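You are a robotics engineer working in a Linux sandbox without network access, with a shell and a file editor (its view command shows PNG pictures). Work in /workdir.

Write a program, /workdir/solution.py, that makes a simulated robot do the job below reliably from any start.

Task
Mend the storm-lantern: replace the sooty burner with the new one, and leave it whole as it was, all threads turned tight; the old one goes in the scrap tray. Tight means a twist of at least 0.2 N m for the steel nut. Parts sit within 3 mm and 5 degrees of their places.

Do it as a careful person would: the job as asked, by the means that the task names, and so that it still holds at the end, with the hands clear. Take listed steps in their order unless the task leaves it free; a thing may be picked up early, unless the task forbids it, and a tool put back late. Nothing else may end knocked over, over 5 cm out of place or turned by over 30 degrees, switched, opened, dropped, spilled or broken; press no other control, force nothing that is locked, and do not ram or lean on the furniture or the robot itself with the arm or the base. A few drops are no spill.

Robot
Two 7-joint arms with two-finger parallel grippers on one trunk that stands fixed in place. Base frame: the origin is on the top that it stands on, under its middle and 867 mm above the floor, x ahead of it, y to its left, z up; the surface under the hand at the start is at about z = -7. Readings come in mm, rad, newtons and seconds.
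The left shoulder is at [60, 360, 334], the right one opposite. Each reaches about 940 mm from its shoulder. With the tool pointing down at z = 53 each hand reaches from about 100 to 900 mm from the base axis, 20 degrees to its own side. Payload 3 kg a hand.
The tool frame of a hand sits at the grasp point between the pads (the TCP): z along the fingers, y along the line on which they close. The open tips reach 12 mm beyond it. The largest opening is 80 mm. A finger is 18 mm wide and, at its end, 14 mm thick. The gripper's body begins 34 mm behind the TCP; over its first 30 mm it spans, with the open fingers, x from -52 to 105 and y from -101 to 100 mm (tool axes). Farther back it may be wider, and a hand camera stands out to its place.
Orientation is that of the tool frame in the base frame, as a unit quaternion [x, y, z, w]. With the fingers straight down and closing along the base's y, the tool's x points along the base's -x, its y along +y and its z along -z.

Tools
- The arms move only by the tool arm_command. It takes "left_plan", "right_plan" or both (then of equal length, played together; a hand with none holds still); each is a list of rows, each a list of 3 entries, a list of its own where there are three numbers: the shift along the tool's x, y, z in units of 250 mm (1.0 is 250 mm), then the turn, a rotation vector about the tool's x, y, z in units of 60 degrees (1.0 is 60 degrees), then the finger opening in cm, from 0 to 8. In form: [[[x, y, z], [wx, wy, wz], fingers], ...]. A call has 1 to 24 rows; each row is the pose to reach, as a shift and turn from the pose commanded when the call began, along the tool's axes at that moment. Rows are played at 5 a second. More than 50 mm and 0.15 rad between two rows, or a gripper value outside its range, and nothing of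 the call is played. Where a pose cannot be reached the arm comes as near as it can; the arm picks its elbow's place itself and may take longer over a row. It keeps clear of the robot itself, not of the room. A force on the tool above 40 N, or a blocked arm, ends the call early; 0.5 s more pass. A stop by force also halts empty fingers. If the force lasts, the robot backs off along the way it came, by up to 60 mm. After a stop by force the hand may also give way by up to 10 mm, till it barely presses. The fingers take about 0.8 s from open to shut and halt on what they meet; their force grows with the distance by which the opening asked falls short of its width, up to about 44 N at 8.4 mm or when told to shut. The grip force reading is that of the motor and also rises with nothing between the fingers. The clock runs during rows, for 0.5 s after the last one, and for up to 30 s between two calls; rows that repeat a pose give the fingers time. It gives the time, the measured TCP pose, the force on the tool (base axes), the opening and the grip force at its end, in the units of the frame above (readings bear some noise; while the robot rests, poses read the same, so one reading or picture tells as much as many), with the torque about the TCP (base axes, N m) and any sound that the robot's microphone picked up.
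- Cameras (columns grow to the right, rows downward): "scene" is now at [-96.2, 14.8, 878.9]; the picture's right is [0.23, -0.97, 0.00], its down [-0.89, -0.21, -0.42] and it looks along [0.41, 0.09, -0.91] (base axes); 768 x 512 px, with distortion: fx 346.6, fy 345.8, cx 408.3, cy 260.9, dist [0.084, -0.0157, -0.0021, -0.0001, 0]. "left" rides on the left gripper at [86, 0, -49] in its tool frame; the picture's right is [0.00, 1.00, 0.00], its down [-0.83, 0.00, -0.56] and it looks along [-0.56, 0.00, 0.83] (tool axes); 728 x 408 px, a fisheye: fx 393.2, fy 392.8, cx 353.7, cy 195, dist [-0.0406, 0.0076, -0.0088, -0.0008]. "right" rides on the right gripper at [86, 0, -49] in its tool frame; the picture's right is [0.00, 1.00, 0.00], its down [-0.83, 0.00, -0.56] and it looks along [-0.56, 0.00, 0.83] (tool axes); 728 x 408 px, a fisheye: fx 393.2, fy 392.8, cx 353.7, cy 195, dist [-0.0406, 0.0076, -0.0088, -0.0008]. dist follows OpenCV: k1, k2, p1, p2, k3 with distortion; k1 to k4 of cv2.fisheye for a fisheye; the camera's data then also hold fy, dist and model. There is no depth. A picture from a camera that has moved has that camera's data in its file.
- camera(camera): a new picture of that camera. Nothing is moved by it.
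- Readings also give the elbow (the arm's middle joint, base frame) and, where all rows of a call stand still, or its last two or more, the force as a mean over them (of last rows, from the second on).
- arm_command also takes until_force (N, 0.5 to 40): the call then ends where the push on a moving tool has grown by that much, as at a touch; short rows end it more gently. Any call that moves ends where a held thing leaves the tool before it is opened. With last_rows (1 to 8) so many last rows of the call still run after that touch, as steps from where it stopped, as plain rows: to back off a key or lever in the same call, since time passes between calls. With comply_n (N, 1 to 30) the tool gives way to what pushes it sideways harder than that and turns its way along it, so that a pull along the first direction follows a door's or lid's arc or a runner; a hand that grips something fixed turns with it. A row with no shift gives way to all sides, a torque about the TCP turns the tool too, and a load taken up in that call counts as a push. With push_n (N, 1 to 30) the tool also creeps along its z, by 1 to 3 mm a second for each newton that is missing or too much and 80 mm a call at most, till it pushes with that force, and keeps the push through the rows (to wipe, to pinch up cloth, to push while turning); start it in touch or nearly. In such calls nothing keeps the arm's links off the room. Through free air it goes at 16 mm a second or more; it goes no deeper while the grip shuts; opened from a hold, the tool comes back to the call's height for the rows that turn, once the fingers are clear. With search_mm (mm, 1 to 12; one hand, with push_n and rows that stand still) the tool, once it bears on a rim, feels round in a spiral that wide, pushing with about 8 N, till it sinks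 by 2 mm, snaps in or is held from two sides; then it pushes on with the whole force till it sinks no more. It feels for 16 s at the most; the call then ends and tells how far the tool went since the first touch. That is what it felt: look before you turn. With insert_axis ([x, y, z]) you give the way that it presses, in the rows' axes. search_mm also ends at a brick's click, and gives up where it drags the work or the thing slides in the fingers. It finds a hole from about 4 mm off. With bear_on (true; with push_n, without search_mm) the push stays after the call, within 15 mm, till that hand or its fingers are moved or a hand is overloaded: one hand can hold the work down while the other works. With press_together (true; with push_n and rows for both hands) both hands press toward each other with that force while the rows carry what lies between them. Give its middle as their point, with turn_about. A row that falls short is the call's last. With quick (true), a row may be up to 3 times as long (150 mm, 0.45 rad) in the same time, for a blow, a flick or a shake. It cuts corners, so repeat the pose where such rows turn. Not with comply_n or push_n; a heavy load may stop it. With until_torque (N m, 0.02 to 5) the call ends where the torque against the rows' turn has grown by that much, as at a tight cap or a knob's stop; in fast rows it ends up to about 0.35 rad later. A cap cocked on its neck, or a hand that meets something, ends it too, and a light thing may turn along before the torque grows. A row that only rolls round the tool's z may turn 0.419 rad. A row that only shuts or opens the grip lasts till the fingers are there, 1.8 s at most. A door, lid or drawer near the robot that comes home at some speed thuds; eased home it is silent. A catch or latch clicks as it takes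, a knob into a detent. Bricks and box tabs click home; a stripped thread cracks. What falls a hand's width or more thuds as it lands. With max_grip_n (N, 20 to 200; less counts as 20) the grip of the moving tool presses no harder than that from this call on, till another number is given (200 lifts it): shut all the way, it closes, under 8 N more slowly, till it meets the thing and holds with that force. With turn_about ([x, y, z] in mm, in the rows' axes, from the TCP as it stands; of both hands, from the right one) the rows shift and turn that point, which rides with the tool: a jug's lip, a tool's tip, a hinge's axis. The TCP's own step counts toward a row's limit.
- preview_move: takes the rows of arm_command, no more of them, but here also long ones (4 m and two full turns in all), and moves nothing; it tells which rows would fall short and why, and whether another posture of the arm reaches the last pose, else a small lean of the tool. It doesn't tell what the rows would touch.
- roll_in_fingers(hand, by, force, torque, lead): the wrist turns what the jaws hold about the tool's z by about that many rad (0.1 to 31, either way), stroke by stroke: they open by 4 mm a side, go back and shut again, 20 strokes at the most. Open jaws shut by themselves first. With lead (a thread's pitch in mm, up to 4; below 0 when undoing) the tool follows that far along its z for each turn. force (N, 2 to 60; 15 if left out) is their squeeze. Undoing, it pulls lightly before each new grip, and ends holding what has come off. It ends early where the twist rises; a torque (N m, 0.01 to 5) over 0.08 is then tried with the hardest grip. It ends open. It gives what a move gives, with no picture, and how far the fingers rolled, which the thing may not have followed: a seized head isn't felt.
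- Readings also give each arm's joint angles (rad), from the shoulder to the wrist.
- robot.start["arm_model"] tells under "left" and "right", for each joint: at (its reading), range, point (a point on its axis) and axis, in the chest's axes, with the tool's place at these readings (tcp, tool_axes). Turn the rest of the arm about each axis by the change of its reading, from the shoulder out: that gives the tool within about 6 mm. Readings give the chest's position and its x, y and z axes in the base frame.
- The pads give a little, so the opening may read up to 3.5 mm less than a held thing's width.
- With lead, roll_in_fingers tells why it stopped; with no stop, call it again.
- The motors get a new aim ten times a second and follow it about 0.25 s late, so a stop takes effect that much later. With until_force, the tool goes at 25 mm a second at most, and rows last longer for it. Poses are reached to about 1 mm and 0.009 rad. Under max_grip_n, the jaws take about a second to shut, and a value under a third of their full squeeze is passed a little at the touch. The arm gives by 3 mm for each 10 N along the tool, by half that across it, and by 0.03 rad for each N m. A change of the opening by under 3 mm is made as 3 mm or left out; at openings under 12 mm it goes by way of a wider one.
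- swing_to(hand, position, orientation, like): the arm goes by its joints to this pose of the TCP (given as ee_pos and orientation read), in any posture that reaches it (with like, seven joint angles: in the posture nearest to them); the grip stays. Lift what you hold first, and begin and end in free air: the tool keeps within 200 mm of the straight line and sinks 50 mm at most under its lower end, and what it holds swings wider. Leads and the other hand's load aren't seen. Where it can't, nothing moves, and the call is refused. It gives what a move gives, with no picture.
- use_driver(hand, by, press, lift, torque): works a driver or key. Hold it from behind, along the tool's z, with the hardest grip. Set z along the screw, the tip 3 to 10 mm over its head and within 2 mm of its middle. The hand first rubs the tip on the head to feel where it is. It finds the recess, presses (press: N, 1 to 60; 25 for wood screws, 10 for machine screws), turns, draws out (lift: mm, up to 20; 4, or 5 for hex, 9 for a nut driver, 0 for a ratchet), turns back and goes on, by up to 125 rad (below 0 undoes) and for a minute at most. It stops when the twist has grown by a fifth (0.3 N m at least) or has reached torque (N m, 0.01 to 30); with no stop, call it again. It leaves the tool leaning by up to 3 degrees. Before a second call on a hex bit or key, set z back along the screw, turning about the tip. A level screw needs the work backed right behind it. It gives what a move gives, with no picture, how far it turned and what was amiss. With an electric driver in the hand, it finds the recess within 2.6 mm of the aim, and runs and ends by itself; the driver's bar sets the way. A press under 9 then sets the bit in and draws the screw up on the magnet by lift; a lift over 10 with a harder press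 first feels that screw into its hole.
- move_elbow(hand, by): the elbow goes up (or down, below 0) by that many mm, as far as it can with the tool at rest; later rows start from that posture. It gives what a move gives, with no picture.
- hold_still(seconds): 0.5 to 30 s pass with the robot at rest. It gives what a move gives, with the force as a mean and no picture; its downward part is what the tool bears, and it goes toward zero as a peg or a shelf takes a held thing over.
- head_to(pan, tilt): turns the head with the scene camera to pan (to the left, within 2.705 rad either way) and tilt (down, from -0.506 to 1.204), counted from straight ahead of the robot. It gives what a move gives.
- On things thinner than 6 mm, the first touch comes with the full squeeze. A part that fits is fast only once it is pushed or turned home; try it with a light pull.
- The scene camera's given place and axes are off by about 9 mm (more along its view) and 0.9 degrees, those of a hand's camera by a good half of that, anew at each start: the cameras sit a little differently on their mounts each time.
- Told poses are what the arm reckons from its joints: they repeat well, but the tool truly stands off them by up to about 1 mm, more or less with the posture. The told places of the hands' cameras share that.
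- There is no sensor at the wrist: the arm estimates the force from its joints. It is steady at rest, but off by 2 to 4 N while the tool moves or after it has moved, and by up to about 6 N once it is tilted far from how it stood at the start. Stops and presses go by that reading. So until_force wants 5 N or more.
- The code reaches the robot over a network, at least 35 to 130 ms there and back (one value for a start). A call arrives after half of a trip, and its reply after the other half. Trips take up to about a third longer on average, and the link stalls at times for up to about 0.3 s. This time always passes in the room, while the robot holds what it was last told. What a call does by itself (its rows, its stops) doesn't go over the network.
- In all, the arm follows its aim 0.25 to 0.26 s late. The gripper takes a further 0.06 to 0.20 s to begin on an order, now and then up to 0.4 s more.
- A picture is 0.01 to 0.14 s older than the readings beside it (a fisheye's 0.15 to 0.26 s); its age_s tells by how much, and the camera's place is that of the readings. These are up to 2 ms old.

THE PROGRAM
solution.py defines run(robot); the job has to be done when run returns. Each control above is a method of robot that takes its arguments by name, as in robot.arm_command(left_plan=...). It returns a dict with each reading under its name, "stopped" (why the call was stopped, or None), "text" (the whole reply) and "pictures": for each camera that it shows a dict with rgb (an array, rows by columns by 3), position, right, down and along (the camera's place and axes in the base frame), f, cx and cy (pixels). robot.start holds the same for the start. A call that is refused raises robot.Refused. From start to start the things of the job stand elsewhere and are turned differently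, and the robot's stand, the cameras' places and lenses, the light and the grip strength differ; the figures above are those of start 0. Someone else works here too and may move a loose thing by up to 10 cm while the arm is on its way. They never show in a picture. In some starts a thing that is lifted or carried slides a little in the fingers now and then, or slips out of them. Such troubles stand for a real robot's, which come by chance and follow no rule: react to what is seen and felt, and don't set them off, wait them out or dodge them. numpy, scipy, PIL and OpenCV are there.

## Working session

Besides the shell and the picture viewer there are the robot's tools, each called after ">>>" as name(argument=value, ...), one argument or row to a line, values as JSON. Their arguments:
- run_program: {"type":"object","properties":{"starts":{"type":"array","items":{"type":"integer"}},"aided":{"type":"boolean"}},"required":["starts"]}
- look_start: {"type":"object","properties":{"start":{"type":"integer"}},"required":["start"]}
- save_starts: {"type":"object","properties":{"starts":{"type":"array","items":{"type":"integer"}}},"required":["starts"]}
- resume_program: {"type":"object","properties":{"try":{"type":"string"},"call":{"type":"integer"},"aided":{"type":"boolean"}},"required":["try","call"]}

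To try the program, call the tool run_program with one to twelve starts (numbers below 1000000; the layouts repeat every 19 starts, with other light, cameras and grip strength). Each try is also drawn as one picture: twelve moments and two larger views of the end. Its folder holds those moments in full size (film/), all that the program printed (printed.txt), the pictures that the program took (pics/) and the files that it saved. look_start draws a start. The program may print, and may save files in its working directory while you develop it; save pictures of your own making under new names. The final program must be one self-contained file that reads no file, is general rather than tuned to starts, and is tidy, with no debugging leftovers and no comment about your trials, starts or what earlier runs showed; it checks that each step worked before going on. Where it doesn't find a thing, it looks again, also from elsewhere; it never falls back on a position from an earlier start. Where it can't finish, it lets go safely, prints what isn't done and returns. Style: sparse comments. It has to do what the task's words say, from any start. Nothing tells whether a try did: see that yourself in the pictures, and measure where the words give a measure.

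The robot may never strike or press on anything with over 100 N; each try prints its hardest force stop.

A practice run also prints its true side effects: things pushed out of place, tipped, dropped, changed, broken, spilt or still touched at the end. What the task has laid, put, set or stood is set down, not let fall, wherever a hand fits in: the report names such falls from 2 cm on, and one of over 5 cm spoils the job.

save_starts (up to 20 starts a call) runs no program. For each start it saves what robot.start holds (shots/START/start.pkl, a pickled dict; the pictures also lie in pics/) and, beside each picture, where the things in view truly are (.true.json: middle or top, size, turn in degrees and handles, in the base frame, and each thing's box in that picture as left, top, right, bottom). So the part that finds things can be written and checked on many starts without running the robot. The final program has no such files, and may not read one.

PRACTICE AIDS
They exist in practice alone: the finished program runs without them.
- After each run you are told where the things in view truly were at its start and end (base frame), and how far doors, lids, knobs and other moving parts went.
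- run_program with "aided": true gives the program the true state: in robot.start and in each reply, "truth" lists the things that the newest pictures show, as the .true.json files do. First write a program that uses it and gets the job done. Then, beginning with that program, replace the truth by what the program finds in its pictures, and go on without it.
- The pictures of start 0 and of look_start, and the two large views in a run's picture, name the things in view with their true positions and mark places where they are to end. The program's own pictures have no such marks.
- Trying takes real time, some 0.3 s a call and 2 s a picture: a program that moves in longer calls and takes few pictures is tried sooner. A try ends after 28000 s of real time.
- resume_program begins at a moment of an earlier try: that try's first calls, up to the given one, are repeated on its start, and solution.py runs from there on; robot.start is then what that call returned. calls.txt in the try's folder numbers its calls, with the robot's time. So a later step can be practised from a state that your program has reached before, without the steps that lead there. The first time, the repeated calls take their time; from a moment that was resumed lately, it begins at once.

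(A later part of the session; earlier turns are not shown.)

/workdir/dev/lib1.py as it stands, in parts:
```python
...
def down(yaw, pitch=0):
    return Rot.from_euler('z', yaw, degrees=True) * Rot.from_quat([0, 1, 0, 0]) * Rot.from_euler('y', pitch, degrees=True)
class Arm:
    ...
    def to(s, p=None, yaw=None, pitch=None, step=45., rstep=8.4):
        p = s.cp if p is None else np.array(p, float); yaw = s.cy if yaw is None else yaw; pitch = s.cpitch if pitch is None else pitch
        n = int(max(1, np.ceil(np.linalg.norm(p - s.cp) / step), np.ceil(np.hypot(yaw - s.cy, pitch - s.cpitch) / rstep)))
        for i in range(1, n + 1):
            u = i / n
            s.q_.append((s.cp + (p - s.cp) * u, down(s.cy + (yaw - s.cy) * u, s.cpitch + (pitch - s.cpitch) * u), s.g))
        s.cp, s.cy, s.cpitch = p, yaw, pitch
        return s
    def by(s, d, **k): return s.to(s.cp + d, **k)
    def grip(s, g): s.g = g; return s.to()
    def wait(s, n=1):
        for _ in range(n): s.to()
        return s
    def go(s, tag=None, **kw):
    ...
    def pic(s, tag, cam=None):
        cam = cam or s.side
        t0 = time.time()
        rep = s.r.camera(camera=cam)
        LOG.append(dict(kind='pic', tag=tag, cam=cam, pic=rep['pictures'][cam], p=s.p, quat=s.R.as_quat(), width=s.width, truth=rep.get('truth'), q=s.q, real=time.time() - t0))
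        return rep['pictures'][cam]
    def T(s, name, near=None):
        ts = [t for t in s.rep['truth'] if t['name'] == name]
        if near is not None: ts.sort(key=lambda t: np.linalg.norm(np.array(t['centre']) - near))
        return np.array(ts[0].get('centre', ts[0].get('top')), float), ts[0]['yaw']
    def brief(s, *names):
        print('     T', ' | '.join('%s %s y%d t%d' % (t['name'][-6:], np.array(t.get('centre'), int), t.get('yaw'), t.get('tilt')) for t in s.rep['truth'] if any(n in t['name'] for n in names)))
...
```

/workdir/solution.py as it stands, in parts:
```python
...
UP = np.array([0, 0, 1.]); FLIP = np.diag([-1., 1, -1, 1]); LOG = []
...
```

```bash
cd /workdir && cat dev/dims.py && cat dev/fitdims.py && cat dev/e4.py
```

```text
import sys; sys.path.insert(0,'dev')
from vis0 import *
import pickle, json, os
from PIL import Image
np.set_printoptions(precision=2, suppress=True, linewidth=200)
D0 = dict(t0=66,t1=70.5,t2=72,t3=70.5,t4=65,th=36, gr=32.5,gz=56,gi=29.3,sr=9.5,fy=50,fr=8,fz=44,px=55,pr=3,cr=7,cz=160.5,
  hx=69,hy=22,hz=160.5,rr=33,kr=22,kz=186,k1=190.5,k2=193.6,ho=4.2, nr=13.1,nz=5,nh=3.3, glr=27.3,
  br=15.8,bf=17,bz=24,d1=15,d2=10.5,d3=4.5,wr=4,stem=8.5, f1=10.3,f2=14.7,f3=-5.8,f4=16.2,f5=26,f6=11.8)
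D0.update({'t0': 68.5, 't1': 70.9, 't2': 71.8, 't3': 71.4, 't4': 63.6, 'th': 40, 'gr': 34.3, 'gz': 58, 'gi': 31, 'sr': 10.5, 'fy': 49.8, 'fr': 8.5, 'fz': 47, 'cr': 7.5, 'cz': 159.5, 'hy': 26.7, 'hz': 160, 'kz': 187.4, 'k1': 190.6, 'k2': 194, 'nr': 13.5, 'nz': 4, 'nh': 3.1, 'glr': 27.9, 'br': 16.5, 'bf': 17, 'bz': 26.6, 'd1': 15, 'd2': 10.9, 'd3': 5.5, 'f1':9.4,'f2':13.5,'f3':-5,'f4':15,'f5':28,'f6':10,'f7':10.5,'f8':8, 'f0':0})
def models(d):
    class d_: pass
    for k, v in d.items(): setattr(d_, k, v)
    d = d_
    M = {}
    M['tank'] = [lathe('red', (d.t0, 0), (d.t1, 8), (d.t2, 18), (d.t3, 28), (d.t4, d.th)), lathe(None, (32, d.th), (32, 49)),
        lathe('brass', (d.gr, d.gz)), lathe('inner', (d.gi, d.gz)), lathe('dark', (d.sr, 49.05)), lathe('brass', (d.fr, d.fz), y=d.fy)]
    for sg in (1, -1):
        M['tank'] += [lathe('post', (d.pr, d.th), (d.pr, 184.5), (d.pr - 1, 185.5), x=sg * d.px), lathe('steel', (d.cr, d.cz - 5), (d.cr, d.cz), x=sg * d.px)]
    M['hood'] = [box('red', (-d.hx, d.hx), (-d.hy, d.hy), (d.hz - 151.5, 14)), lathe('red', (d.rr, 0), (d.rr, 14)), lathe('red', (17, 14), (17, 34)),
        lathe('red', (d.kr, d.kz - 151.5), (16, d.k1 - 151.5), (8, d.k2 - 151.5), (0.1, 43)), lathe('any', (d.ho, 14.05), x=d.px), lathe('any', (d.ho, 14.05), x=-d.px)]
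    M['nut'] = [lathe('steel', (d.nr, d.nz), (d.nr, 15)), lathe('top', (d.nr, 15.02)), lathe('dark', (d.nh, 15.05)), lathe(None, (7, 0), (7, 5))]
    M['glass'] = [lathe('glass', (d.glr, 0), (d.glr, 110))]
    def burner(p, w): return [lathe(p, (d.stem, 0), (d.stem, 10)), lathe(p, (d.br, 10), (d.br, d.bz)), lathe(p, (d.bf, d.bz), (d.d1, 30), (d.d2, 35.5), (d.d3, 39)), lathe(w, (d.wr, 39), (d.wr, 46))]
    M['sooty'] = burner('soot', None); M['new'] = burner('brass', 'white')
    M['finger'] = [box('white', (8.75,), (d.f1, d.f2), (d.f3, d.f7)), box('dark', (-8.75, 8.75), (d.f0, d.f1), (d.f3, d.f6)),
        Solid([(9.5, d.f4, d.f3), (9.5, d.f5, -25), (9.5, d.f5 - d.f8, -25), (9.5, d.f1, d.f3)], 'white'),
        Solid([(x, y, z) for x in (-8, 8) for y, z in ((9, 10), (13, 10), (9, -5), (13, -5))], None), Solid([(x, y, z) for x in (-9, 9) for y, z in ((10, -6), (16, -6), (15, -25), (26, -25))], None)]
    return M
def fingers(v, M): return [Body(M['finger'], v.tool @ np.diag([1, sg, 1, 1]) @ frame((0, v.width / 2, 0))) for sg in (1, -1)]
NAMES = {'red lantern tank': ('tank', 92.7), 'red lantern hood': ('hood', 21.5), 'steel nut': ('nut', 7.5), 'glass chimney': ('glass', 55), 'sooty burner': ('sooty', 23), 'new burner': ('new', 23)}
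def load(run):
    L = [l for l in pickle.load(open(f'runs/{run}/log.pkl', 'rb')) if l['kind'] == 'pic']
    mount = None; V = []
    for l in L:
        if l['cam'] == 'scene': V.append(None); continue
        T = frame(l['p']); T[:3, :3] = Rot.from_quat(l['quat']).as_matrix()
        mount = mount or Mount(inv(T) @ told_pose(l['pic']))
        v = View(l['pic'], T, mount, l['width']); v.truth = l['truth']; v.tag = l['tag']; V.append(v)
    return V
def true_bodies(v, M):
    B = []
    for t in v.truth:
        if t['name'] in NAMES:
            n, h = NAMES[t['name']]; b = Body(M[n], frame(np.array(t['centre']) - [0, 0, h], (0, 0, t['yaw'] + 180))); b.name = n; B.append(b)
    return B
if __name__ == '__main__':
    V = load('007_start1'); M = models(D0)
    ims = [draw(V[i], true_bodies(V[i], M) + fingers(V[i], M), sc=1) for i in (1, 6, 21, 32)]
    Image.fromarray(np.vstack([np.hstack(ims[:2]), np.hstack(ims[2:])])).save('v/a.png')
import sys; sys.path.insert(0,'dev')
from dims import *
D = dict(D0)
V1, V2 = load('007_start1'), load('007_start14')
VS = [v for v in V1[1:38] + V2[1:38]]
mounts = [V1[1].mount, V2[1].mount]; m0 = [m.pose.copy() for m in mounts]
keys = list(D); poses = {}
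def step(x): return frame(x[:3], x[3:])
for it, sig in enumerate((8, 8, 6, 5, 4, 3, 2.5, 2, 1.5, 1.5, 1.2, 1.2)):
    FAST[0] = False; M = models(D); FAST[0] = True
    MD = [models({**D, k: D[k] + 0.05}) for k in keys]
    rows = []
    for v in VS:
        B = true_bodies(v, M)
        for b in B:
            b.key = (id(v.mount), b.name, tuple(b.pose.round(3).ravel()))
            poses.setdefault(b.key, np.zeros(6)); b.pose = b.pose @ step(poses[b.key])
        F = fingers(v, M)
        for f in F: f.name = 'finger'; f.key = None
        for b in B + F:
            if np.linalg.norm(b.pose[:3, 3] - v.pose[:3, 3]) > 420: continue
            o = outline(v, b, B + F, 5)
            if o is None or len(o[0]) < 10: continue
            P, uv, n, paint, idx = o
            d, w = targets(*responses(v, uv, n, paint, 2.5 * sig), sig)
            f = lambda Q, T=b.pose: ((v.project(carry(T, Q)) - uv) * n).sum(1)
            Jd = np.zeros((len(P), len(keys)))
            off = np.r_[0, np.cumsum([len(s.pts) for s in b.solids])][idx[:, 0].astype(int)]
            for k, Mk in enumerate(MD):
                A = np.concatenate([s.pts for s in Mk[b.name]])
                Q = A[off + idx[:, 1].astype(int)] * (1 - idx[:, 3:]) + A[off + idx[:, 2].astype(int)] * idx[:, 3:]
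                if np.abs(Q - P).max() > 1e-6: Jd[:, k] = f(Q) / 0.05
            Jp = np.array([f(P, b.pose @ step(e * .05)) / .05 for e in np.eye(6)]).T
            keep = v.mount.pose; Jm = []
            for e in np.eye(6):
                v.mount.pose = keep @ step(e * .05); Jm.append(f(P) / .05)
            v.mount.pose = keep
            rows.append((Jd, mounts.index(v.mount), np.array(Jm).T, b.key, Jp, d, w, b.name, paint))
    pk = {k: len(keys) + 12 + 6 * i for i, k in enumerate(poses)}; N = len(keys) + 12 + 6 * len(pk)
    H = np.zeros((N, N)); g = np.zeros(N)
    for Jd, mi, Jm, key, Jp, d, w, *_ in rows:
        ix = np.r_[np.arange(len(keys)), len(keys) + 6 * mi + np.arange(6)]; J = np.c_[Jd, Jm]
        if key: ix = np.r_[ix, pk[key] + np.arange(6)]; J = np.c_[J, Jp]
        w = w / max(sig, 3)**2
        H[np.ix_(ix, ix)] += J.T @ (J * w[:, None]); g[ix] += J.T @ (w * d)
    for i, k in enumerate(keys): H[i, i] += .1; g[i] += .1 * (D0[k] - D[k])
    for k, i in pk.items():
        s = np.array([.4, .4, .4, .1, .1, .4 if k[1] in ('tank', 'hood') else .01]); ix = i + np.arange(6); H[ix, ix] += 1 / s**2; g[ix] -= poses[k] / s**2
    x = np.linalg.solve(H, g) * 1.3
    for i, k in enumerate(keys): D[k] += x[i]
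    for i, m in enumerate(mounts): m.pose = m.pose @ step(x[len(keys) + 6 * i:][:6])
    for k, i in pk.items(): poses[k] += x[i:i + 6]
    print(it, np.mean(np.concatenate([r[6] for r in rows])).round(3), end='; ', flush=True)
print({k: round(float(v), 2) for k, v in D.items()})
for m, a in zip(mounts, m0): print(m.pose[:3, 3] - a[:3, 3], np.degrees(Rot.from_matrix((inv(a) @ m.pose)[:3, :3]).as_rotvec()))
print(np.std(list(poses.values()), axis=0), np.mean(list(poses.values()), axis=0))
st = {}
for r in rows:
    for p in set(r[8]): st.setdefault((r[7], str(p)), []).append(r[6][r[8] == p])
print({k: float(np.concatenate(v).mean().round(2)) for k, v in st.items()})
pickle.dump((D, [m.pose for m in mounts]), open('dev/dims.pkl', 'wb'))
FAST[0] = False; M = models(D); ims = []
for v in (V1[6], V1[19], V1[36], V2[10]):
    B = true_bodies(v, M)
    for b in B: b.pose = b.pose @ step(poses[(id(v.mount), b.name, tuple(b.pose.round(3).ravel()))])
    ims.append(draw(v, B + fingers(v, M), sc=2)[:340, 340:1180])
Image.fromarray(np.vstack([np.hstack(ims[:2]), np.hstack(ims[2:])])).save('v/a.png')
import pickle, time
np.set_printoptions(precision=2, suppress=True, linewidth=200)
UP = np.array([0, 0, 1.]); FLIP = np.diag([-1., 1, -1, 1]); LOG = []
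def wrap(a, span=360): return (a + span / 2) % span - span / 2
def rotvec(T): return Rot.from_matrix(T[:3, :3]).as_rotvec(degrees=True)
def swing(a, b):
    n = np.cross(a, b)
    return unit(n) * np.degrees(np.arctan2(np.linalg.norm(n), np.dot(a, b)))
def hand_pose(p, yaw, pitch=0): return frame(p, UP * yaw) @ FLIP @ frame(turn=(0, pitch, 0))
def bearing(v): return np.degrees(np.arctan2(v[1], v[0]))
class Arm:
    def __init__(s, robot, side):
        s.r, s.side, s.sign = robot, side, 1 if side == 'left' else -1
        s.sh = np.array([60, 360 * s.sign, 334.]); s.take(robot.start); s.aim = s.T; s.g = 80
    def take(s, rep):
        s.rep = rep; s.T = frame(rep[s.side + '_ee_pos']); s.T[:3, :3] = Rot.from_quat(rep[s.side + '_orientation']).as_matrix()
        s.width = rep[s.side + '_grip_width']; return rep
    def split(s, T):
        lean = swing(-UP, T[:3, 2]); d = T[:3, 3] - s.sh
        yaw = bearing(-(frame(turn=-lean) @ T)[:3, 0]); mid = bearing(d) - 45 * s.sign
        return np.array([np.hypot(*d[:2]), bearing(d), T[2, 3], lean[0], lean[1], mid + wrap(yaw - mid)])
    def join(s, x):
        a = np.radians(x[1])
        return frame((s.sh[0] + x[0] * np.cos(a), s.sh[1] + x[0] * np.sin(a), x[2]), (x[3], x[4], 0)) @ hand_pose((0, 0, 0), x[5])
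    def leg(s, A, B, step=45, turn=8):
        a, b = s.split(A), s.split(B); n = 1
        while True:
            P = [s.join(a + (b - a) * i / n) for i in range(n + 1)]
            D = [inv(p) @ q for p, q in zip(P, P[1:])]
            k = max(max(np.linalg.norm(d[:3, 3]) / step, np.linalg.norm(rotvec(d)) / turn) for d in D)
            if k <= 1: return P[1:]
            n = int(np.ceil(n * k))
    def rows(s, P): return [[((inv(s.aim) @ p)[:3, 3] / 250).tolist(), (rotvec(inv(s.aim) @ p) / 60).tolist(), s.g / 10] for p in P]
    def go(s, *W, step=45, **kw):
        P = []; A = s.aim
        for B in W: P += s.leg(A, B, step); A = B
        while P:
            ch, P = P[:24], P[24:]
            rep = s.take(s.r.arm_command(**{s.side + '_plan': s.rows(ch)}, **kw))
            x = [l for l in rep['text'].split('\n') if not l.startswith(('clock','left_','right_','chest','head ','left joints','right joints'))]
            if rep['stopped'] or 'out of reach' in rep['text']:
                print('SHORT', x, s.T[:3, 3]); s.aim = s.T; return False
            s.aim = ch[-1]
        print(s.side, rep['clock'], s.T[:3, 3], 'q', rep[s.side + '_joint angles'], 'el', rep[s.side + '_elbow'], rep[s.side + '_wrist_force'], x)
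        return True
    def pre(s, *W):
        P = []; A = s.aim
        for B in W: P += s.leg(A, B, 150, 45); A = B
        t = time.time(); r = s.r.preview_move(**{s.side + '_plan': s.rows(P)})
        return '%d rows %.1fs ' % (len(P), time.time() - t) + r['text'][:230]
    def pic(s, tag, cam=None):
        cam = cam or s.side; rep = s.r.camera(camera=cam)
        LOG.append(dict(kind='pic', tag=tag, cam=cam, pic=rep['pictures'][cam], tool=s.T, width=s.width, truth=rep.get('truth'))); return rep
def run(robot):
    try: main(robot)
    finally: pickle.dump(LOG, open('log.pkl', 'wb')); print(' ' * 1500)
def main(robot):
    L, R = Arm(robot, 'left'), Arm(robot, 'right')
    t = {x['name']: x for x in robot.start['truth']}; b = np.array(t['new burner']['centre'])
    for a in sorted((L, R), key=lambda a: a.sign * a.T[1, 3]):
        a.go(hand_pose([*a.T[:2, 3], max(a.T[2, 3], 420)], 0), hand_pose((344, 230 * a.sign, 390), 0, 34))
    L.pic('over'); R.pic('over'); R.pic('over', 'scene')
    if t['new burner']['tilt'] > 30:
        c = np.array([340, 0, 330.])
        G = hand_pose(c, -90, -75); T = frame(c - 7 * np.array([0, .966, -.259]), (75, 0, 0)) @ hand_pose((0, 0, 0), 180)
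        print(G, T)
        R.go(hand_pose((380, -250, 390), 90)); L.go(G); R.g = 50; L.g = 33; L.go(G)
        R.go(T @ frame((0, 0, -60))); R.pic('hand'); L.pic('hand'); R.pic('hand', 'scene')
        print(R.pre(T)); R.go(T, step=8); R.pic('hand'); L.pic('hand')
        return
    L.go(hand_pose((344, 520, 390), 0, 34)); L.pic('over')
    if b[1] > 280:
        for park in ((330, 590, 430), (420, 420, 480), (100, 720, 430)):
            L.go(hand_pose(park, 0))
            for yaw, pitch in ((90, 0), (0, 0), (90, -20), (90, -40)):
                print(park, yaw, pitch, R.pre(hand_pose(b + UP * 240, yaw, pitch), hand_pose(b + UP * 8, yaw, pitch)))
```

```bash
cd /workdir && cat dev/lib1.py && cat dev/e3.py && cat mont.py crop.py lm.py
```

```text
import numpy as np, cv2, pickle, time
from scipy.spatial.transform import Rotation as Rot
np.set_printoptions(precision=2, suppress=True, linewidth=200)
CAM = np.array([86., 0, -49]); LOOK = np.array([-0.562, 0, 0.827]); UP = np.array([0, 0, 1.])
LOG = []
def down(yaw, pitch=0):
    return Rot.from_euler('z', yaw, degrees=True) * Rot.from_quat([0, 1, 0, 0]) * Rot.from_euler('y', pitch, degrees=True)
class Arm:
    def __init__(s, robot, side):
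        s.r, s.side = robot, side
        s.take(robot.start); s.cy = 0; s.cpitch = 0; s.sync(); s.g = 80 if s.width > 70 else s.width
        s.q_ = []
    def take(s, rep):
        s.rep = rep
        s.p = np.array(rep[s.side + '_ee_pos']); s.R = Rot.from_quat(rep[s.side + '_orientation'])
        s.width = rep[s.side + '_grip_width']; s.f = np.array(rep[s.side + '_wrist_force']); s.t = np.array(rep[s.side + '_ft_torque'])
        s.q = np.array(rep[s.side + '_joint angles'])
        return rep
    def sync(s):
        s.bp, s.bR = s.p.copy(), s.R
        s.cp = s.p.copy(); s.cy = s.yaw()
    def yaw(s):
        y = s.R.apply([0,1,0]); a = np.degrees(np.arctan2(-y[0], y[1])); return s.cy + (a - s.cy + 180) % 360 - 180
    def show(s, tag=''):
        skip=('clock','left_','right_','chest','head ','left joints','right joints','stopped')
        print(tag, s.side[0], 't', s.rep['clock'], 'p', s.p, 'err', s.p - s.cp, 'yaw %.1f/%.1f'%(s.yaw(), s.cy), 'q7', s.q[6], 'w', s.width, 'gf', s.rep[s.side+'_finger_force'], 'f', s.f, 'tz', s.t[2], s.rep['stopped'] or '', [l for l in s.rep['text'].split('\n') if not l.startswith(skip)] or '')
    def to(s, p=None, yaw=None, pitch=None, step=45., rstep=8.4):
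        p = s.cp if p is None else np.array(p, float); yaw = s.cy if yaw is None else yaw; pitch = s.cpitch if pitch is None else pitch
        n = int(max(1, np.ceil(np.linalg.norm(p - s.cp) / step), np.ceil(np.hypot(yaw - s.cy, pitch - s.cpitch) / rstep)))
        for i in range(1, n + 1):
            u = i / n
            s.q_.append((s.cp + (p - s.cp) * u, down(s.cy + (yaw - s.cy) * u, s.cpitch + (pitch - s.cpitch) * u), s.g))
        s.cp, s.cy, s.cpitch = p, yaw, pitch
        return s
    def by(s, d, **k): return s.to(s.cp + d, **k)
    def grip(s, g): s.g = g; return s.to()
    def wait(s, n=1):
        for _ in range(n): s.to()
        return s
    def go(s, tag=None, **kw):
        poses, s.q_ = s.q_, []
        while poses:
            ch, poses = poses[:24], poses[24:]
            rows = [[(s.bR.inv().apply(a - s.bp) / 250).tolist(), ((s.bR.inv() * b).as_rotvec() / (np.pi / 3)).tolist(), g / 10] for a, b, g in ch]
            t0 = time.time(); c0 = s.rep['clock']
            rep = s.take(s.r.arm_command(**{s.side + '_plan': rows}, **kw))
            LOG.append(dict(kind='call', tag=tag, n=len(rows), real=time.time() - t0, sim=rep['clock'] - c0, rep={k: v for k, v in rep.items() if k != 'pictures'}))
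            if rep['stopped']:
                s.show('STOP %s' % tag); s.sync(); return rep
            s.bp, s.bR = ch[-1][:2]
        if tag: s.show(tag)
        return rep
    def look(s, tag, target, yaw, dist, pitch=0):
        s.to(np.array(target) - down(yaw, pitch).apply(CAM + LOOK * dist), yaw, pitch).wait().go()
        return s.pic(tag)
    def pic(s, tag, cam=None):
        cam = cam or s.side
        t0 = time.time()
        rep = s.r.camera(camera=cam)
        LOG.append(dict(kind='pic', tag=tag, cam=cam, pic=rep['pictures'][cam], p=s.p, quat=s.R.as_quat(), width=s.width, truth=rep.get('truth'), q=s.q, real=time.time() - t0))
        return rep['pictures'][cam]
    def T(s, name, near=None):
        ts = [t for t in s.rep['truth'] if t['name'] == name]
        if near is not None: ts.sort(key=lambda t: np.linalg.norm(np.array(t['centre']) - near))
        return np.array(ts[0].get('centre', ts[0].get('top')), float), ts[0]['yaw']
    def brief(s, *names):
        print('     T', ' | '.join('%s %s y%d t%d' % (t['name'][-6:], np.array(t.get('centre'), int), t.get('yaw'), t.get('tilt')) for t in s.rep['truth'] if any(n in t['name'] for n in names)))
def run(robot):
    try:
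        main(robot)
    finally:
        pickle.dump(LOG, open('log.pkl', 'wb'))
        print(' ' * 1500)
def window(R, n, ly):
    az = np.degrees(np.arctan2(n[1] + 360, n[0] - 60))
    ys = [y for y in np.arange(az - 112, az + 202) if abs((y - ly + 90) % 180 - 90) <= 48]
    return ys[0], ys[-1]
def main(robot):
    L, R = Arm(robot, 'left'), Arm(robot, 'right')
    c, ly = R.T('red lantern tank'); z0 = c[2] - 92.7; c[2] = z0; ly += 180
    zt = z0 - 9
    u = np.array([np.cos(np.radians(ly)), np.sin(np.radians(ly)), 0])
    L.to([400, 520, 420]).go()
    R.pic('scene', 'scene')
    for y in (-20, 60, 140, 220):
        R.look('cal', c + UP * 160, y, 220)
    parks = [np.array([395, c[1] + 110, zt]), np.array([395, c[1] + 40, zt])]
    for i, sg in enumerate((1, -1)):
        n, _ = R.T('steel nut', c + sg * 55 * u); n[2] = z0 + 181
        lo, hi = window(R, n, ly); print('window', lo, hi)
        R.to(n + UP * 50, lo).grip(36).to(n + UP * 27).wait().go(); R.pic('overnut')
        done = 0
        while done < 2230:
            d = min(hi - lo, 2231 - done)
            R.to(n + UP * done / 360, step=15).wait().grip(10); done += d
            R.to(n + UP * done / 360, lo + d, rstep=23.9).go('undo', max_grip_n=30); R.brief('steel nut', 'tank')
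            if done < 2230: R.grip(36).to(n + UP * 29).to(yaw=lo, rstep=23.9).go()
        R.by(UP * 3, step=1.5).wait(2).go('pull')
        R.by(UP * 20, step=3).wait().go('off'); R.pic('nutoff'); R.brief('steel nut', 'tank')
        R.by(UP * 20).to(yaw=0, rstep=23.9).wait().go(); R.pic('nutheld')
        R.to([*parks[i][:2], R.cp[2]]).to(parks[i] + UP * 22).wait().go(); R.pic('nutheld')
        R.to(parks[i] + UP * 15, step=3).wait(2).go('set'); R.grip(40).wait().go(); R.brief('steel nut'); R.pic('nutset')
        R.by(UP * 40).wait().go(); R.pic('nutset'); R.to([*R.cp[:2], z0 + 240]).go()
    h, hy = R.T('red lantern hood'); hy += 180; h[2] = z0 + 168
    R.grip(80).to(h + UP * 50, hy).wait().go(); R.pic('overhood')
    R.to(h, step=15).wait().grip(40).wait().go('hoodgrip'); R.pic('hoodgrip'); R.brief('hood', 'tank')
    R.by(UP * 36, step=5).wait().go('hoodup'); R.pic('hoodheld'); R.brief('hood', 'tank', 'glass')
    hp = np.array([400, c[1] - 90, zt])
    R.by(UP * 15).to([*hp[:2], R.cp[2]], 90).to(hp + UP * 24).to(hp + UP * 16, step=3).wait(2).go('hoodset'); R.pic('hoodheld')
    R.grip(80).by(UP * 60).wait().go(); R.pic('hoodset'); R.brief('hood')
    R.to([*R.cp[:2], z0 + 240])
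    R.look('chimney', c + UP * 140, 0, 190); R.look('chimney', c + UP * 140, ly, 190)
    g, _ = R.T('glass chimney'); g[2] = z0 + 150
    R.to(g + UP * 60).to(g, step=15).wait().grip(30).wait().go('glassgrip', max_grip_n=20); R.pic('glassgrip')
    R.by(UP * 12, step=4).wait().go('glassup'); R.pic('glassheld')
    gp = np.array([410, c[1] - 230, zt])
    R.by(UP * 135, step=30).wait().go(); R.pic('glassheld'); R.brief('glass', 'tank', 'sooty')
    R.to([*gp[:2], R.cp[2]], 90).to(gp + UP * 109).to(gp + UP * 100.5, step=3).wait(2).go('glassset'); R.pic('glassheld')
    R.grip(80).by(UP * 40).wait().go(); R.pic('glassset'); R.brief('glass')
    R.look('glassset', gp + UP * 80, 60, 190)
    R.to([*R.cp[:2], z0 + 240])
    R.look('open', c + UP * 100, 0, 240); R.look('open', c + UP * 100, ly - 33, 240)
    b, _ = R.T('sooty burner'); b[2] = z0 + 71
    R.to(b + UP * 130).grip(48).to(b + UP * 50, step=20).wait().go('down'); R.pic('overburner')
    R.to(b, step=5).wait().go('down', until_force=8); R.pic('atburner')
    R.grip(10).wait().go('bgrip'); R.pic('sootyheld'); R.brief('sooty', 'tank')
    R.by(UP * 3, step=1.5).wait(2).go('pull'); R.brief('sooty', 'tank')
    R.by(UP * 20, step=4).wait().go('up', until_force=8); R.pic('sootyheld'); R.brief('sooty', 'tank')
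    R.to(b + UP * 170, step=30).wait().go(); R.pic('sootyheld')
    t, ty = R.T('scrap')
    R.to([*t[:2], R.cp[2]], ty + 90).to(t + UP * 42).to(t + UP * 31.5, step=3).wait(2).go('scrapset'); R.pic('sootyheld')
    R.grip(50).by(UP * 50).wait().go(); R.pic('scrap'); R.brief('sooty')
    R.to([*R.cp[:2], z0 + 240]).to(b + UP * 170, ly - 33).to(b + UP * 50, step=30).wait().go(); R.pic('socket')
    nb, _ = R.T('new burner'); nb[2] = z0 + 32
    R.to(b + UP * 170).to([*nb[:2], R.cp[2]], -30).go()
    R.look('new', nb, -30, 150); R.look('new', nb - UP * 10, -60, 140, -25)
    R.to(nb + UP * 40, -60, 0).to(nb, step=15).wait().grip(10).wait().go('ngrip'); R.pic('newheld')
    R.to([*R.cp[:2], z0 + 240]).to(b + UP * 170, ly - 33).wait().go(); R.pic('newheld')
    R.to(b + UP * 15, step=30).wait().go(); R.pic('newheld'); R.brief('new b', 'tank')
    R.to(b - UP * 1, step=3).wait(2).go('bset', until_force=8); R.brief('new b', 'tank')
    R.grip(48).by(UP * 50, step=20).wait().go(); R.pic('newin'); R.brief('new b', 'tank')
    R.to(b + UP * 170, step=30).grip(80).to([*gp[:2], R.cp[2]], 90).to(gp + UP * 101).wait().grip(30).wait().go('glassgrip')
    R.to([*R.cp[:2], z0 + 297]).to(g + UP * 147, ly).to(g + UP * 12, step=30).wait().go(); R.pic('glassheld'); R.brief('glass', 'tank')
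    R.to(g - UP, step=3).wait(2).go('glassin', until_force=8)
    R.grip(80).by(UP * 60, step=20).wait().go(); R.pic('glassin'); R.brief('glass', 'tank')
    R.to([*hp[:2], z0 + 220], 90).to(hp + UP * 16.5).wait().grip(40).wait().go('hoodgrip', max_grip_n=30)
    R.to([*R.cp[:2], z0 + 220]).to(h + UP * 52, hy).to(h + UP * 31).wait().go(); R.pic('hoodheld'); R.brief('hood', 'tank')
    R.to(h - UP, step=3).wait(2).go('hoodon', until_force=8)
    R.grip(80).by(UP * 60, step=20).wait().go(); R.pic('hoodon'); R.brief('hood', 'glass', 'tank')
    for i, sg in enumerate((1, -1)):
        c1, y1 = R.T('red lantern tank')
        n = c1 + sg * 55 * u; n[2] = z0 + 181
        lo, hi = window(R, n, ly)
        R.to([*R.cp[:2], z0 + 230]).grip(44).to([*parks[i][:2], R.cp[2]], 0).to(parks[i] + UP * 30).to(parks[i] + UP * 15.5, step=8).wait().grip(10).wait().go('nutgrip')
        R.to([*R.cp[:2], z0 + 230]).to(n + UP * 49).to(yaw=hi, rstep=23.9).to(n + UP * 24).wait().go(); R.pic('nutover'); R.brief('steel nut', 'tank')
        R.to(n + UP * 5, step=2).wait(2).go('nuton', until_force=8); R.pic('nuton'); R.brief('steel nut', 'tank')
        done = 0
        while done < 2000:
            d = min(hi - lo, 2001 - done)
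            if done: R.to(n + UP * (6 - done / 360), step=15).wait().grip(10)
            done += d
            R.to(n + UP * (5.5 - done / 360), hi - d, rstep=23.9).go('doup'); R.brief('steel nut', 'tank')
            R.grip(36).to(n + UP * 29).to(yaw=hi, rstep=23.9).go()
            if done < 700: R.pic('nutturn')
        R.to(n + UP * 0.5, step=15).wait().grip(10).wait(2).go('last')
        if i == 0:
            for k in range(1, 19):
                R.to(n, hi - 15 * k, rstep=5).wait(2).go('tight'); R.brief('steel nut', 'tank')
                if abs(R.T('red lantern tank')[1] - y1) > 3: break
        else:
            R.to(n, lo, rstep=8).go('tight', until_torque=0.3); R.brief('steel nut', 'tank')
            R.wait(3).go('rest')
        R.grip(36).wait(3).go('open'); R.brief('steel nut', 'tank')
        c, ly = R.T('red lantern tank'); ly += 180
        u = np.array([np.cos(np.radians(ly)), np.sin(np.radians(ly)), 0])
        R.by(UP * 60).go(); R.pic('end')
import sys
from PIL import Image, ImageDraw
out=sys.argv[1]; cols=int(sys.argv[2]); sc=float(sys.argv[3]); fs=sys.argv[4:]
ims=[]
for f in fs:
    im=Image.open(f).convert('RGB')
    if im.size==(728,408) and 'nr' not in out: im=im.rotate(180)
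    im=im.resize((int(im.width*sc),int(im.height*sc)),Image.LANCZOS)
    ImageDraw.Draw(im).text((3,3),'/'.join(f.split('/')[-3:]),fill=(255,255,0)); ims.append(im)
w=max(i.width for i in ims);h=max(i.height for i in ims)
W=Image.new('RGB',(w*cols,h*((len(ims)+cols-1)//cols)))
for k,i in enumerate(ims): W.paste(i,((k%cols)*w,(k//cols)*h))
W.save(out)
import sys
from PIL import Image
# crop.py out cols scale file:x0,y0,x1,y1 ... (coordinates in the 180-rotated hand picture)
out=sys.argv[1]; cols=int(sys.argv[2]); sc=float(sys.argv[3]); ims=[]
for a in sys.argv[4:]:
    f,b=a.split(':'); im=Image.open(f).convert('RGB')
    if im.size==(728,408): im=im.rotate(180)
    im=im.crop(tuple(map(int,b.split(',')))); ims.append(im.resize((int(im.width*sc),int(im.height*sc)),Image.BICUBIC))
w=max(i.width for i in ims);h=max(i.height for i in ims)
W=Image.new('RGB',(w*cols,h*((len(ims)+cols-1)//cols)))
for k,i in enumerate(ims): W.paste(i,((k%cols)*w,(k//cols)*h))
W.save(out)
import sys,pickle,numpy as np
from PIL import Image, ImageDraw
# lm.py run cols scale idx...
L=[l for l in pickle.load(open(f'runs/{sys.argv[1]}/log.pkl','rb')) if l['kind']=='pic']
if len(sys.argv)==2: print(' '.join(f"{i}:{l['tag']}" for i,l in enumerate(L))); sys.exit()
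cols=int(sys.argv[2]); sc=float(sys.argv[3]); ims=[]
for i in map(int,sys.argv[4:]):
    im=Image.fromarray(L[i]['pic']['rgb'])
    if im.size==(728,408): im=im.rotate(180)
    im=im.resize((int(im.width*sc),int(im.height*sc)),Image.LANCZOS)
    ImageDraw.Draw(im).text((3,3),f"{i} {L[i]['tag']}",fill=(255,255,0)); ims.append(im)
w=max(i.width for i in ims);h=max(i.height for i in ims)
W=Image.new('RGB',(w*cols,h*((len(ims)+cols-1)//cols)))
for k,i in enumerate(ims): W.paste(i,((k%cols)*w,(k//cols)*h))
W.save('v/a.png')
```

```bash
cd /workdir && python lm.py 008_start11 && python lm.py 008_start11 2 1 0 1 2 3 4 5 6 7 && cp v/a.png v/b.png && python lm.py 008_start4 2 1 0 1 2 3
```

```text
0:over 1:over 2:over 3:hand 4:hand 5:hand 6:hand 7:hand
```

View /workdir/v/b.png

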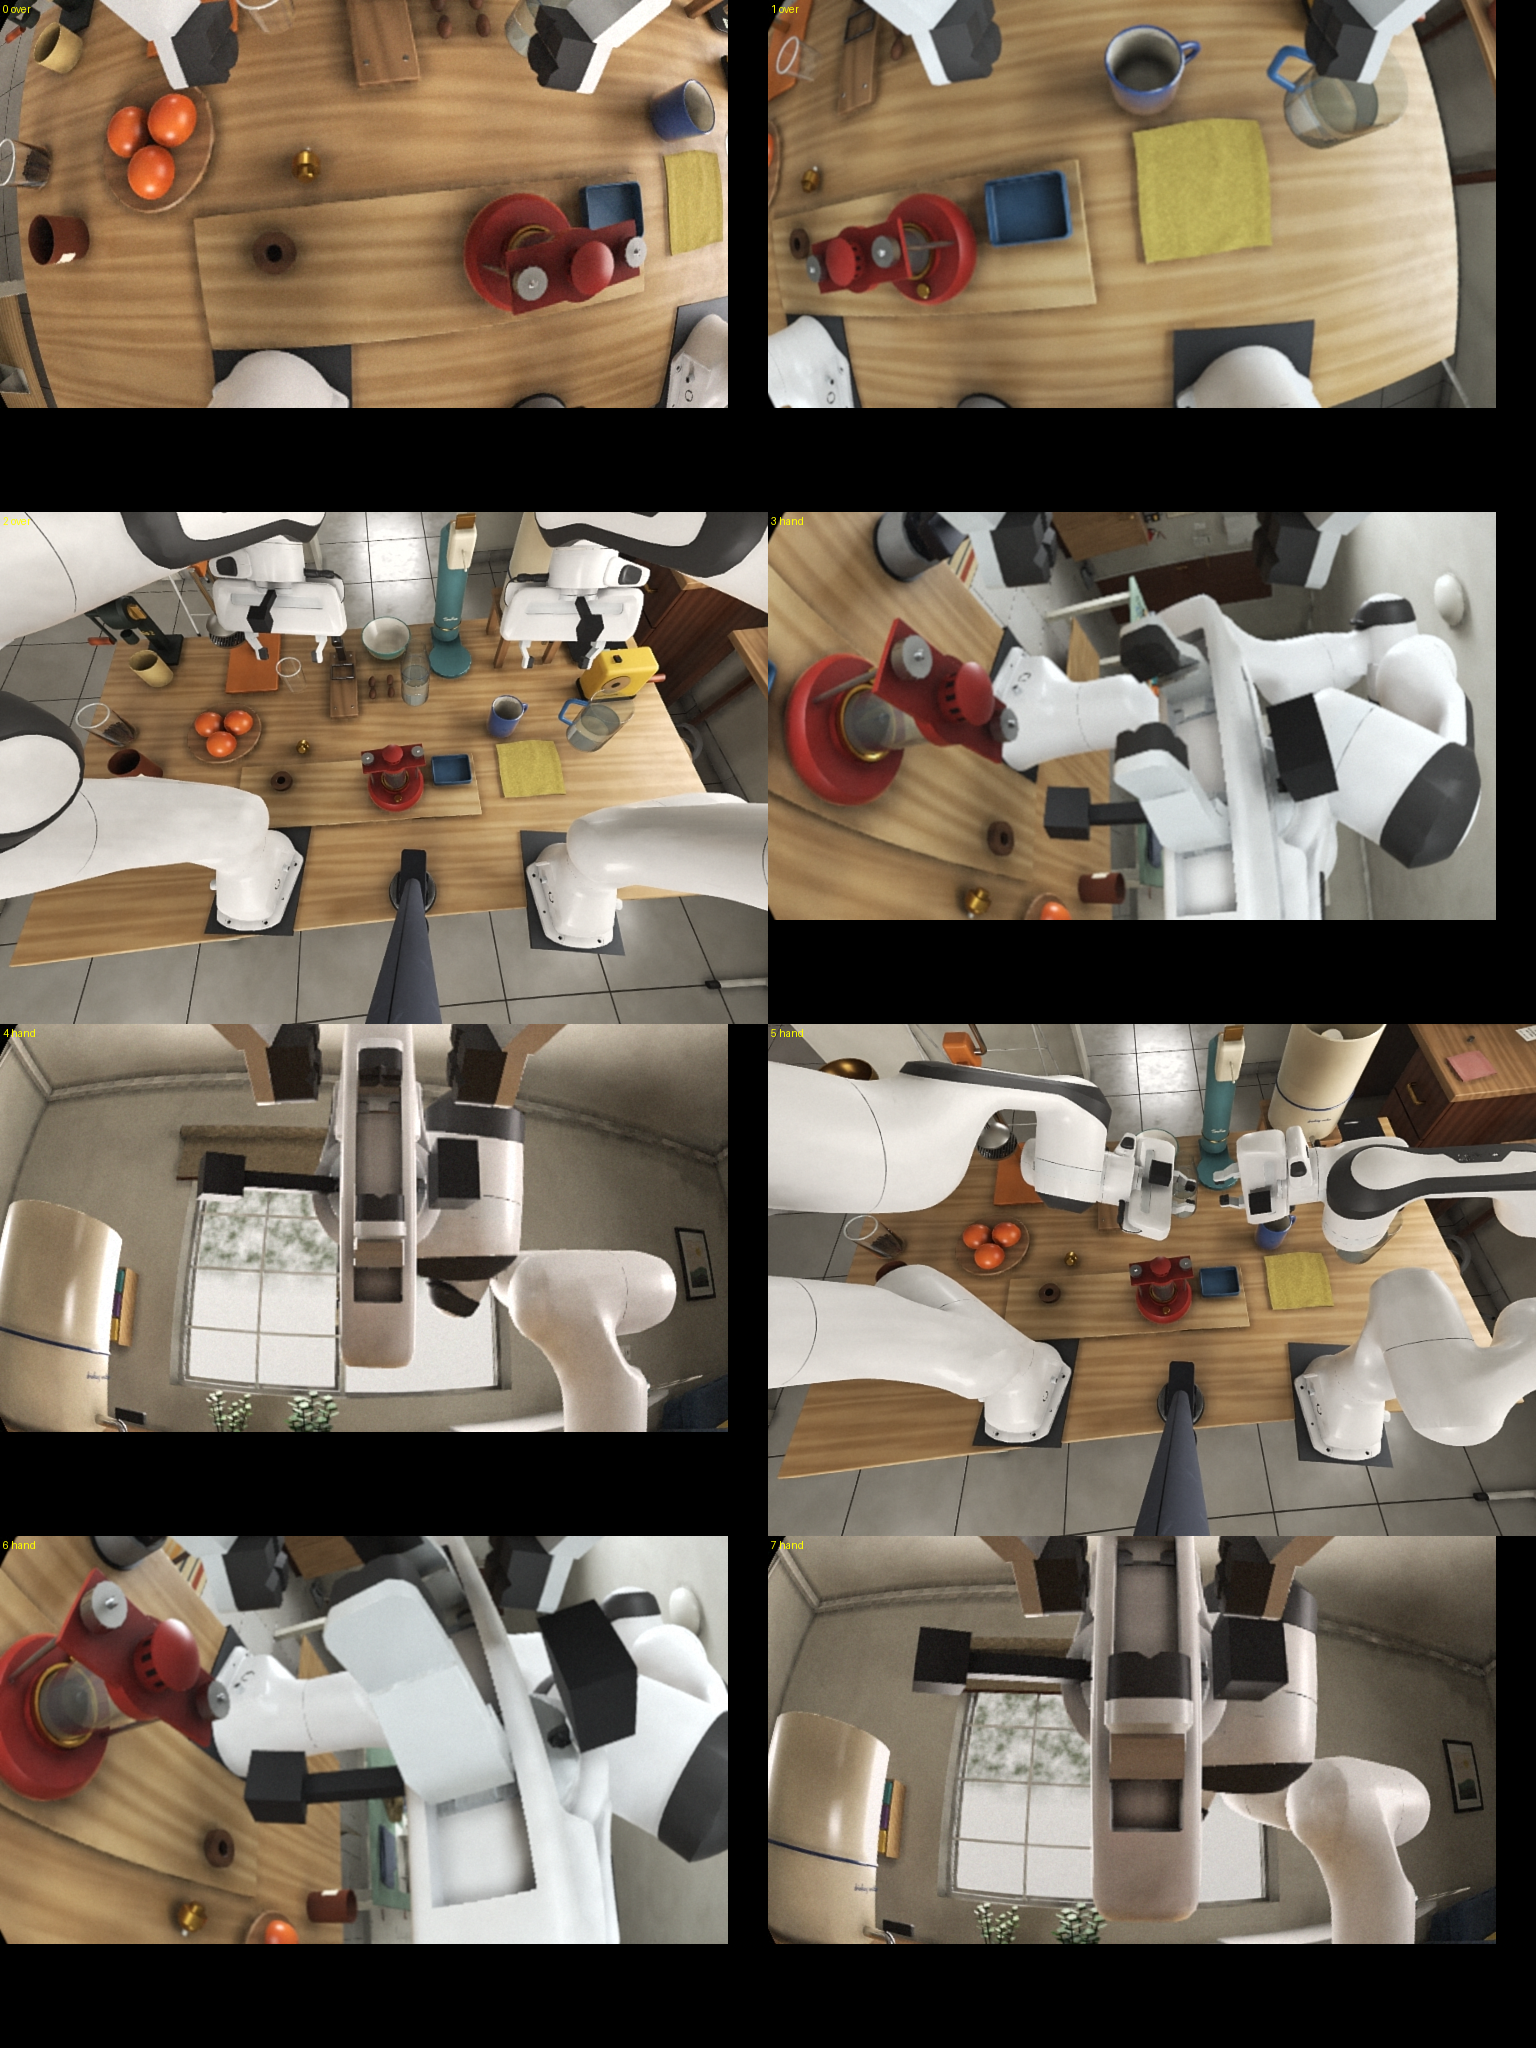

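View /workdir/v/a.png

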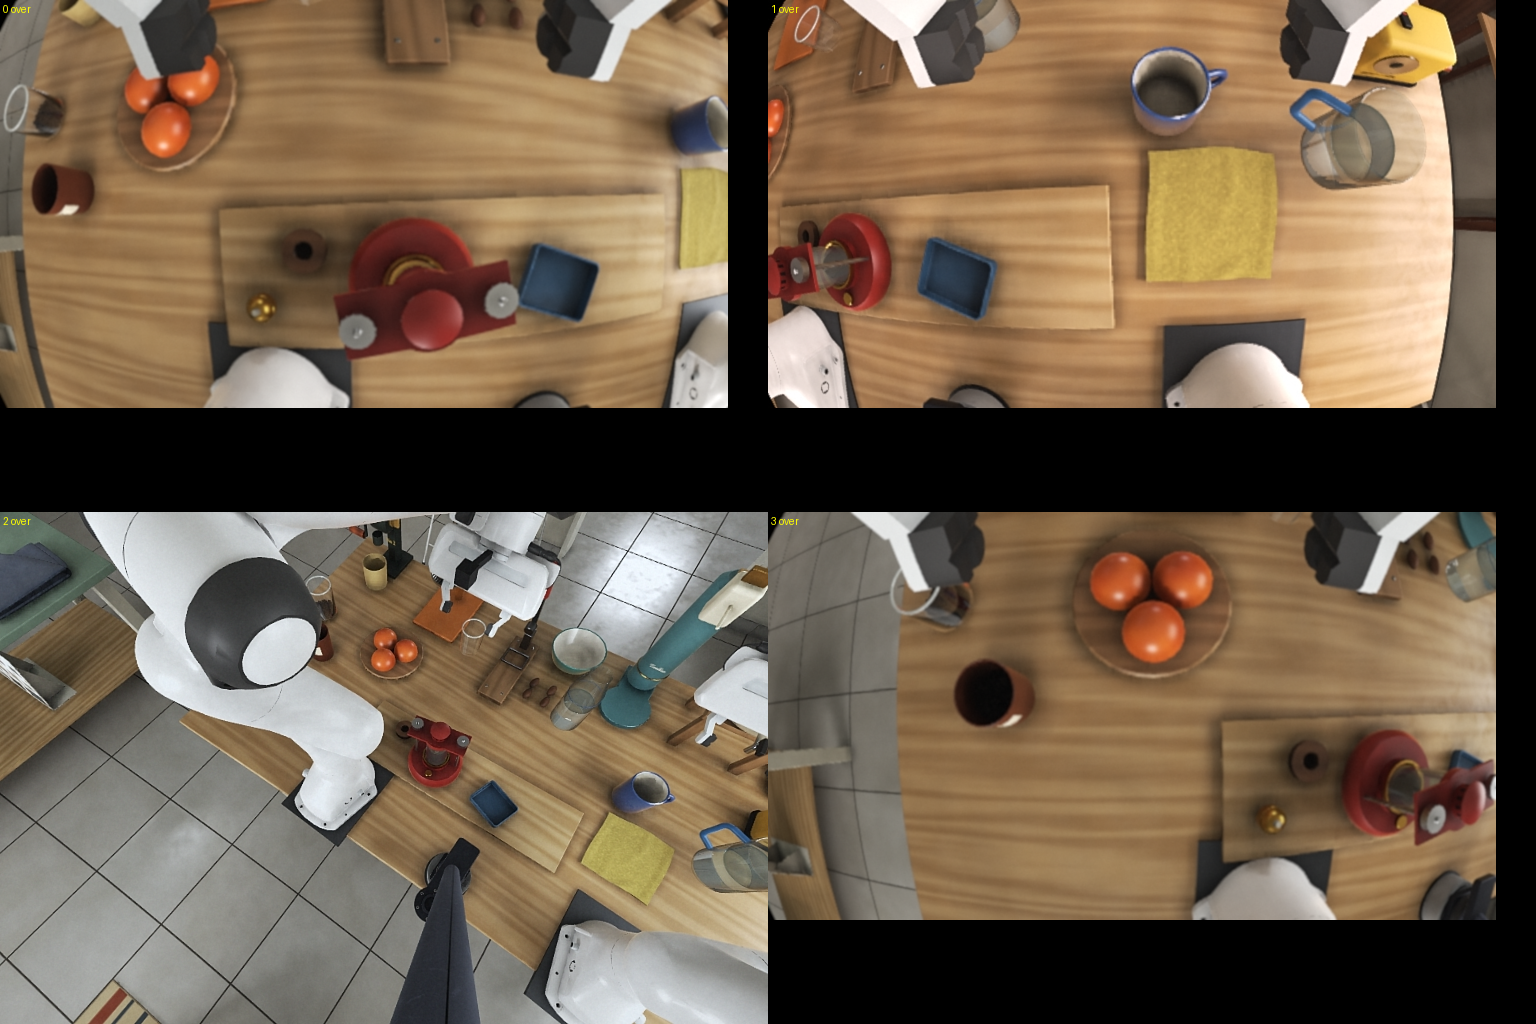

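```bash
cd /workdir && cat > dev/e5.py <<'EOF'
def window(R, n, ly):
    az = np.degrees(np.arctan2(n[1] + 360, n[0] - 60))
    ys = [y for y in np.arange(az - 112, az + 202) if abs((y - ly + 90) % 180 - 90) <= 48]
    return ys[0], ys[-1]
def main(robot):
    L, R = Arm(robot, 'left'), Arm(robot, 'right')
    c, ly = R.T('red lantern tank'); z0 = c[2] - 92.7; c[2] = z0; ly += 180
    kind = int(np.argmin(np.abs(np.array([-30, -2, 32, 106]) - c[1])))
    u = np.array([np.cos(np.radians(ly)), np.sin(np.radians(ly)), 0])
    L.to([400, 520, 420]).go()
    n, _ = R.T('steel nut', c + 55 * u); n[2] = z0 + 181
    lo, hi = window(R, n, ly); print('window', lo, hi, kind)
    R.to(n + UP * 80, lo).grip(36).to(n + UP * 27).wait().go()
    done = 0
    while done < 2230:
        d = min(hi - lo, 2231 - done)
        R.to(n + UP * done / 360, step=15).wait().grip(10)
        if done == 0:
            R.wait(2).go('grip', max_grip_n=30)
            for k in range(1, 9): R.to(n, lo + k * 1.0).wait(2).go('break')
        done += d
        R.to(n + UP * done / 360, lo + d, rstep=23.9).go(max_grip_n=30)
        if done < 2230: R.grip(36).to(n + UP * 29).to(yaw=lo, rstep=23.9).go()
    R.wait(2).go('free'); R.brief('steel nut', 'tank')
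    R.by(UP * 22, step=3).wait().go('off'); R.to(yaw=hi, rstep=23.9).wait(2).go('hi'); R.pic('nutover')
    for off in ((0, 0), (.8, 0), (0, .8), (-1.6, 0), (0, -1.6), (2.6, 0), (0, 2.6), (0, 0)):
        c1, y1 = R.T('red lantern tank')
        o = down(hi).apply([*off, 0])
        R.to(n + o + UP * 24).wait().go(); R.pic('nutover')
        R.to(n + o + UP * 5, step=2).wait(2).go('nuton %s' % (off,), until_force=8); R.brief('steel nut', 'tank')
        if off == (0, 0) and done == 0: break
        done = 0
        R.to([*R.cp[:2], n[2] + 28], step=5).go()
    print('n', n)
    while done < 1900:
        d = min(hi - lo, 1901 - done)
        if done: R.to(n + UP * (6 - done / 360), step=15).wait().grip(10)
        done += d
        R.to(n + UP * (5.5 - done / 360), hi - d, rstep=23.9).go('doup'); R.brief('steel nut', 'tank')
        R.grip(36).to(n + UP * 29).to(yaw=hi, rstep=23.9).go()
        R.pic('nutturn')
    R.to(n + UP * 0.5, step=15).wait().grip(10).wait(2).go('last', max_grip_n=(30, 200, 200, 20)[kind])
    if kind == 0:
        R.to(n, hi - 200, rstep=23.9).go('pre'); R.grip(36).to(n + UP * 29).to(yaw=hi, rstep=23.9).to(n, step=15).wait().grip(10).wait(2).go('last')
        for k in range(1, 40):
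            R.to(n, hi - 5 * k, rstep=5).wait(2).go('tight'); R.brief('steel nut', 'tank')
            if abs(R.T('red lantern tank')[1] - y1) > 3: break
    else:
        for k in range(3):
            rep = R.to(n, lo, rstep=(0, 8, 3, 5)[kind]).go('tight', until_torque=(0, .3, .3, .2)[kind]); R.brief('steel nut', 'tank')
            R.wait(3).go('rest')
            if rep['stopped']: break
            R.grip(36).to(n + UP * 29).to(yaw=hi, rstep=23.9).to(n, step=15).wait().grip(10).wait(2).go('last')
        for k in range(4): R.to(yaw=R.cy - 1.5).wait(3).go('more'); R.brief('steel nut', 'tank')
    R.grip(30).wait(3).go('open'); R.brief('steel nut', 'tank')
    R.by(UP * 60).go(); R.pic('end')
EOF
cat dev/lib1.py dev/e5.py > solution.py
```

```text
(no output)
```

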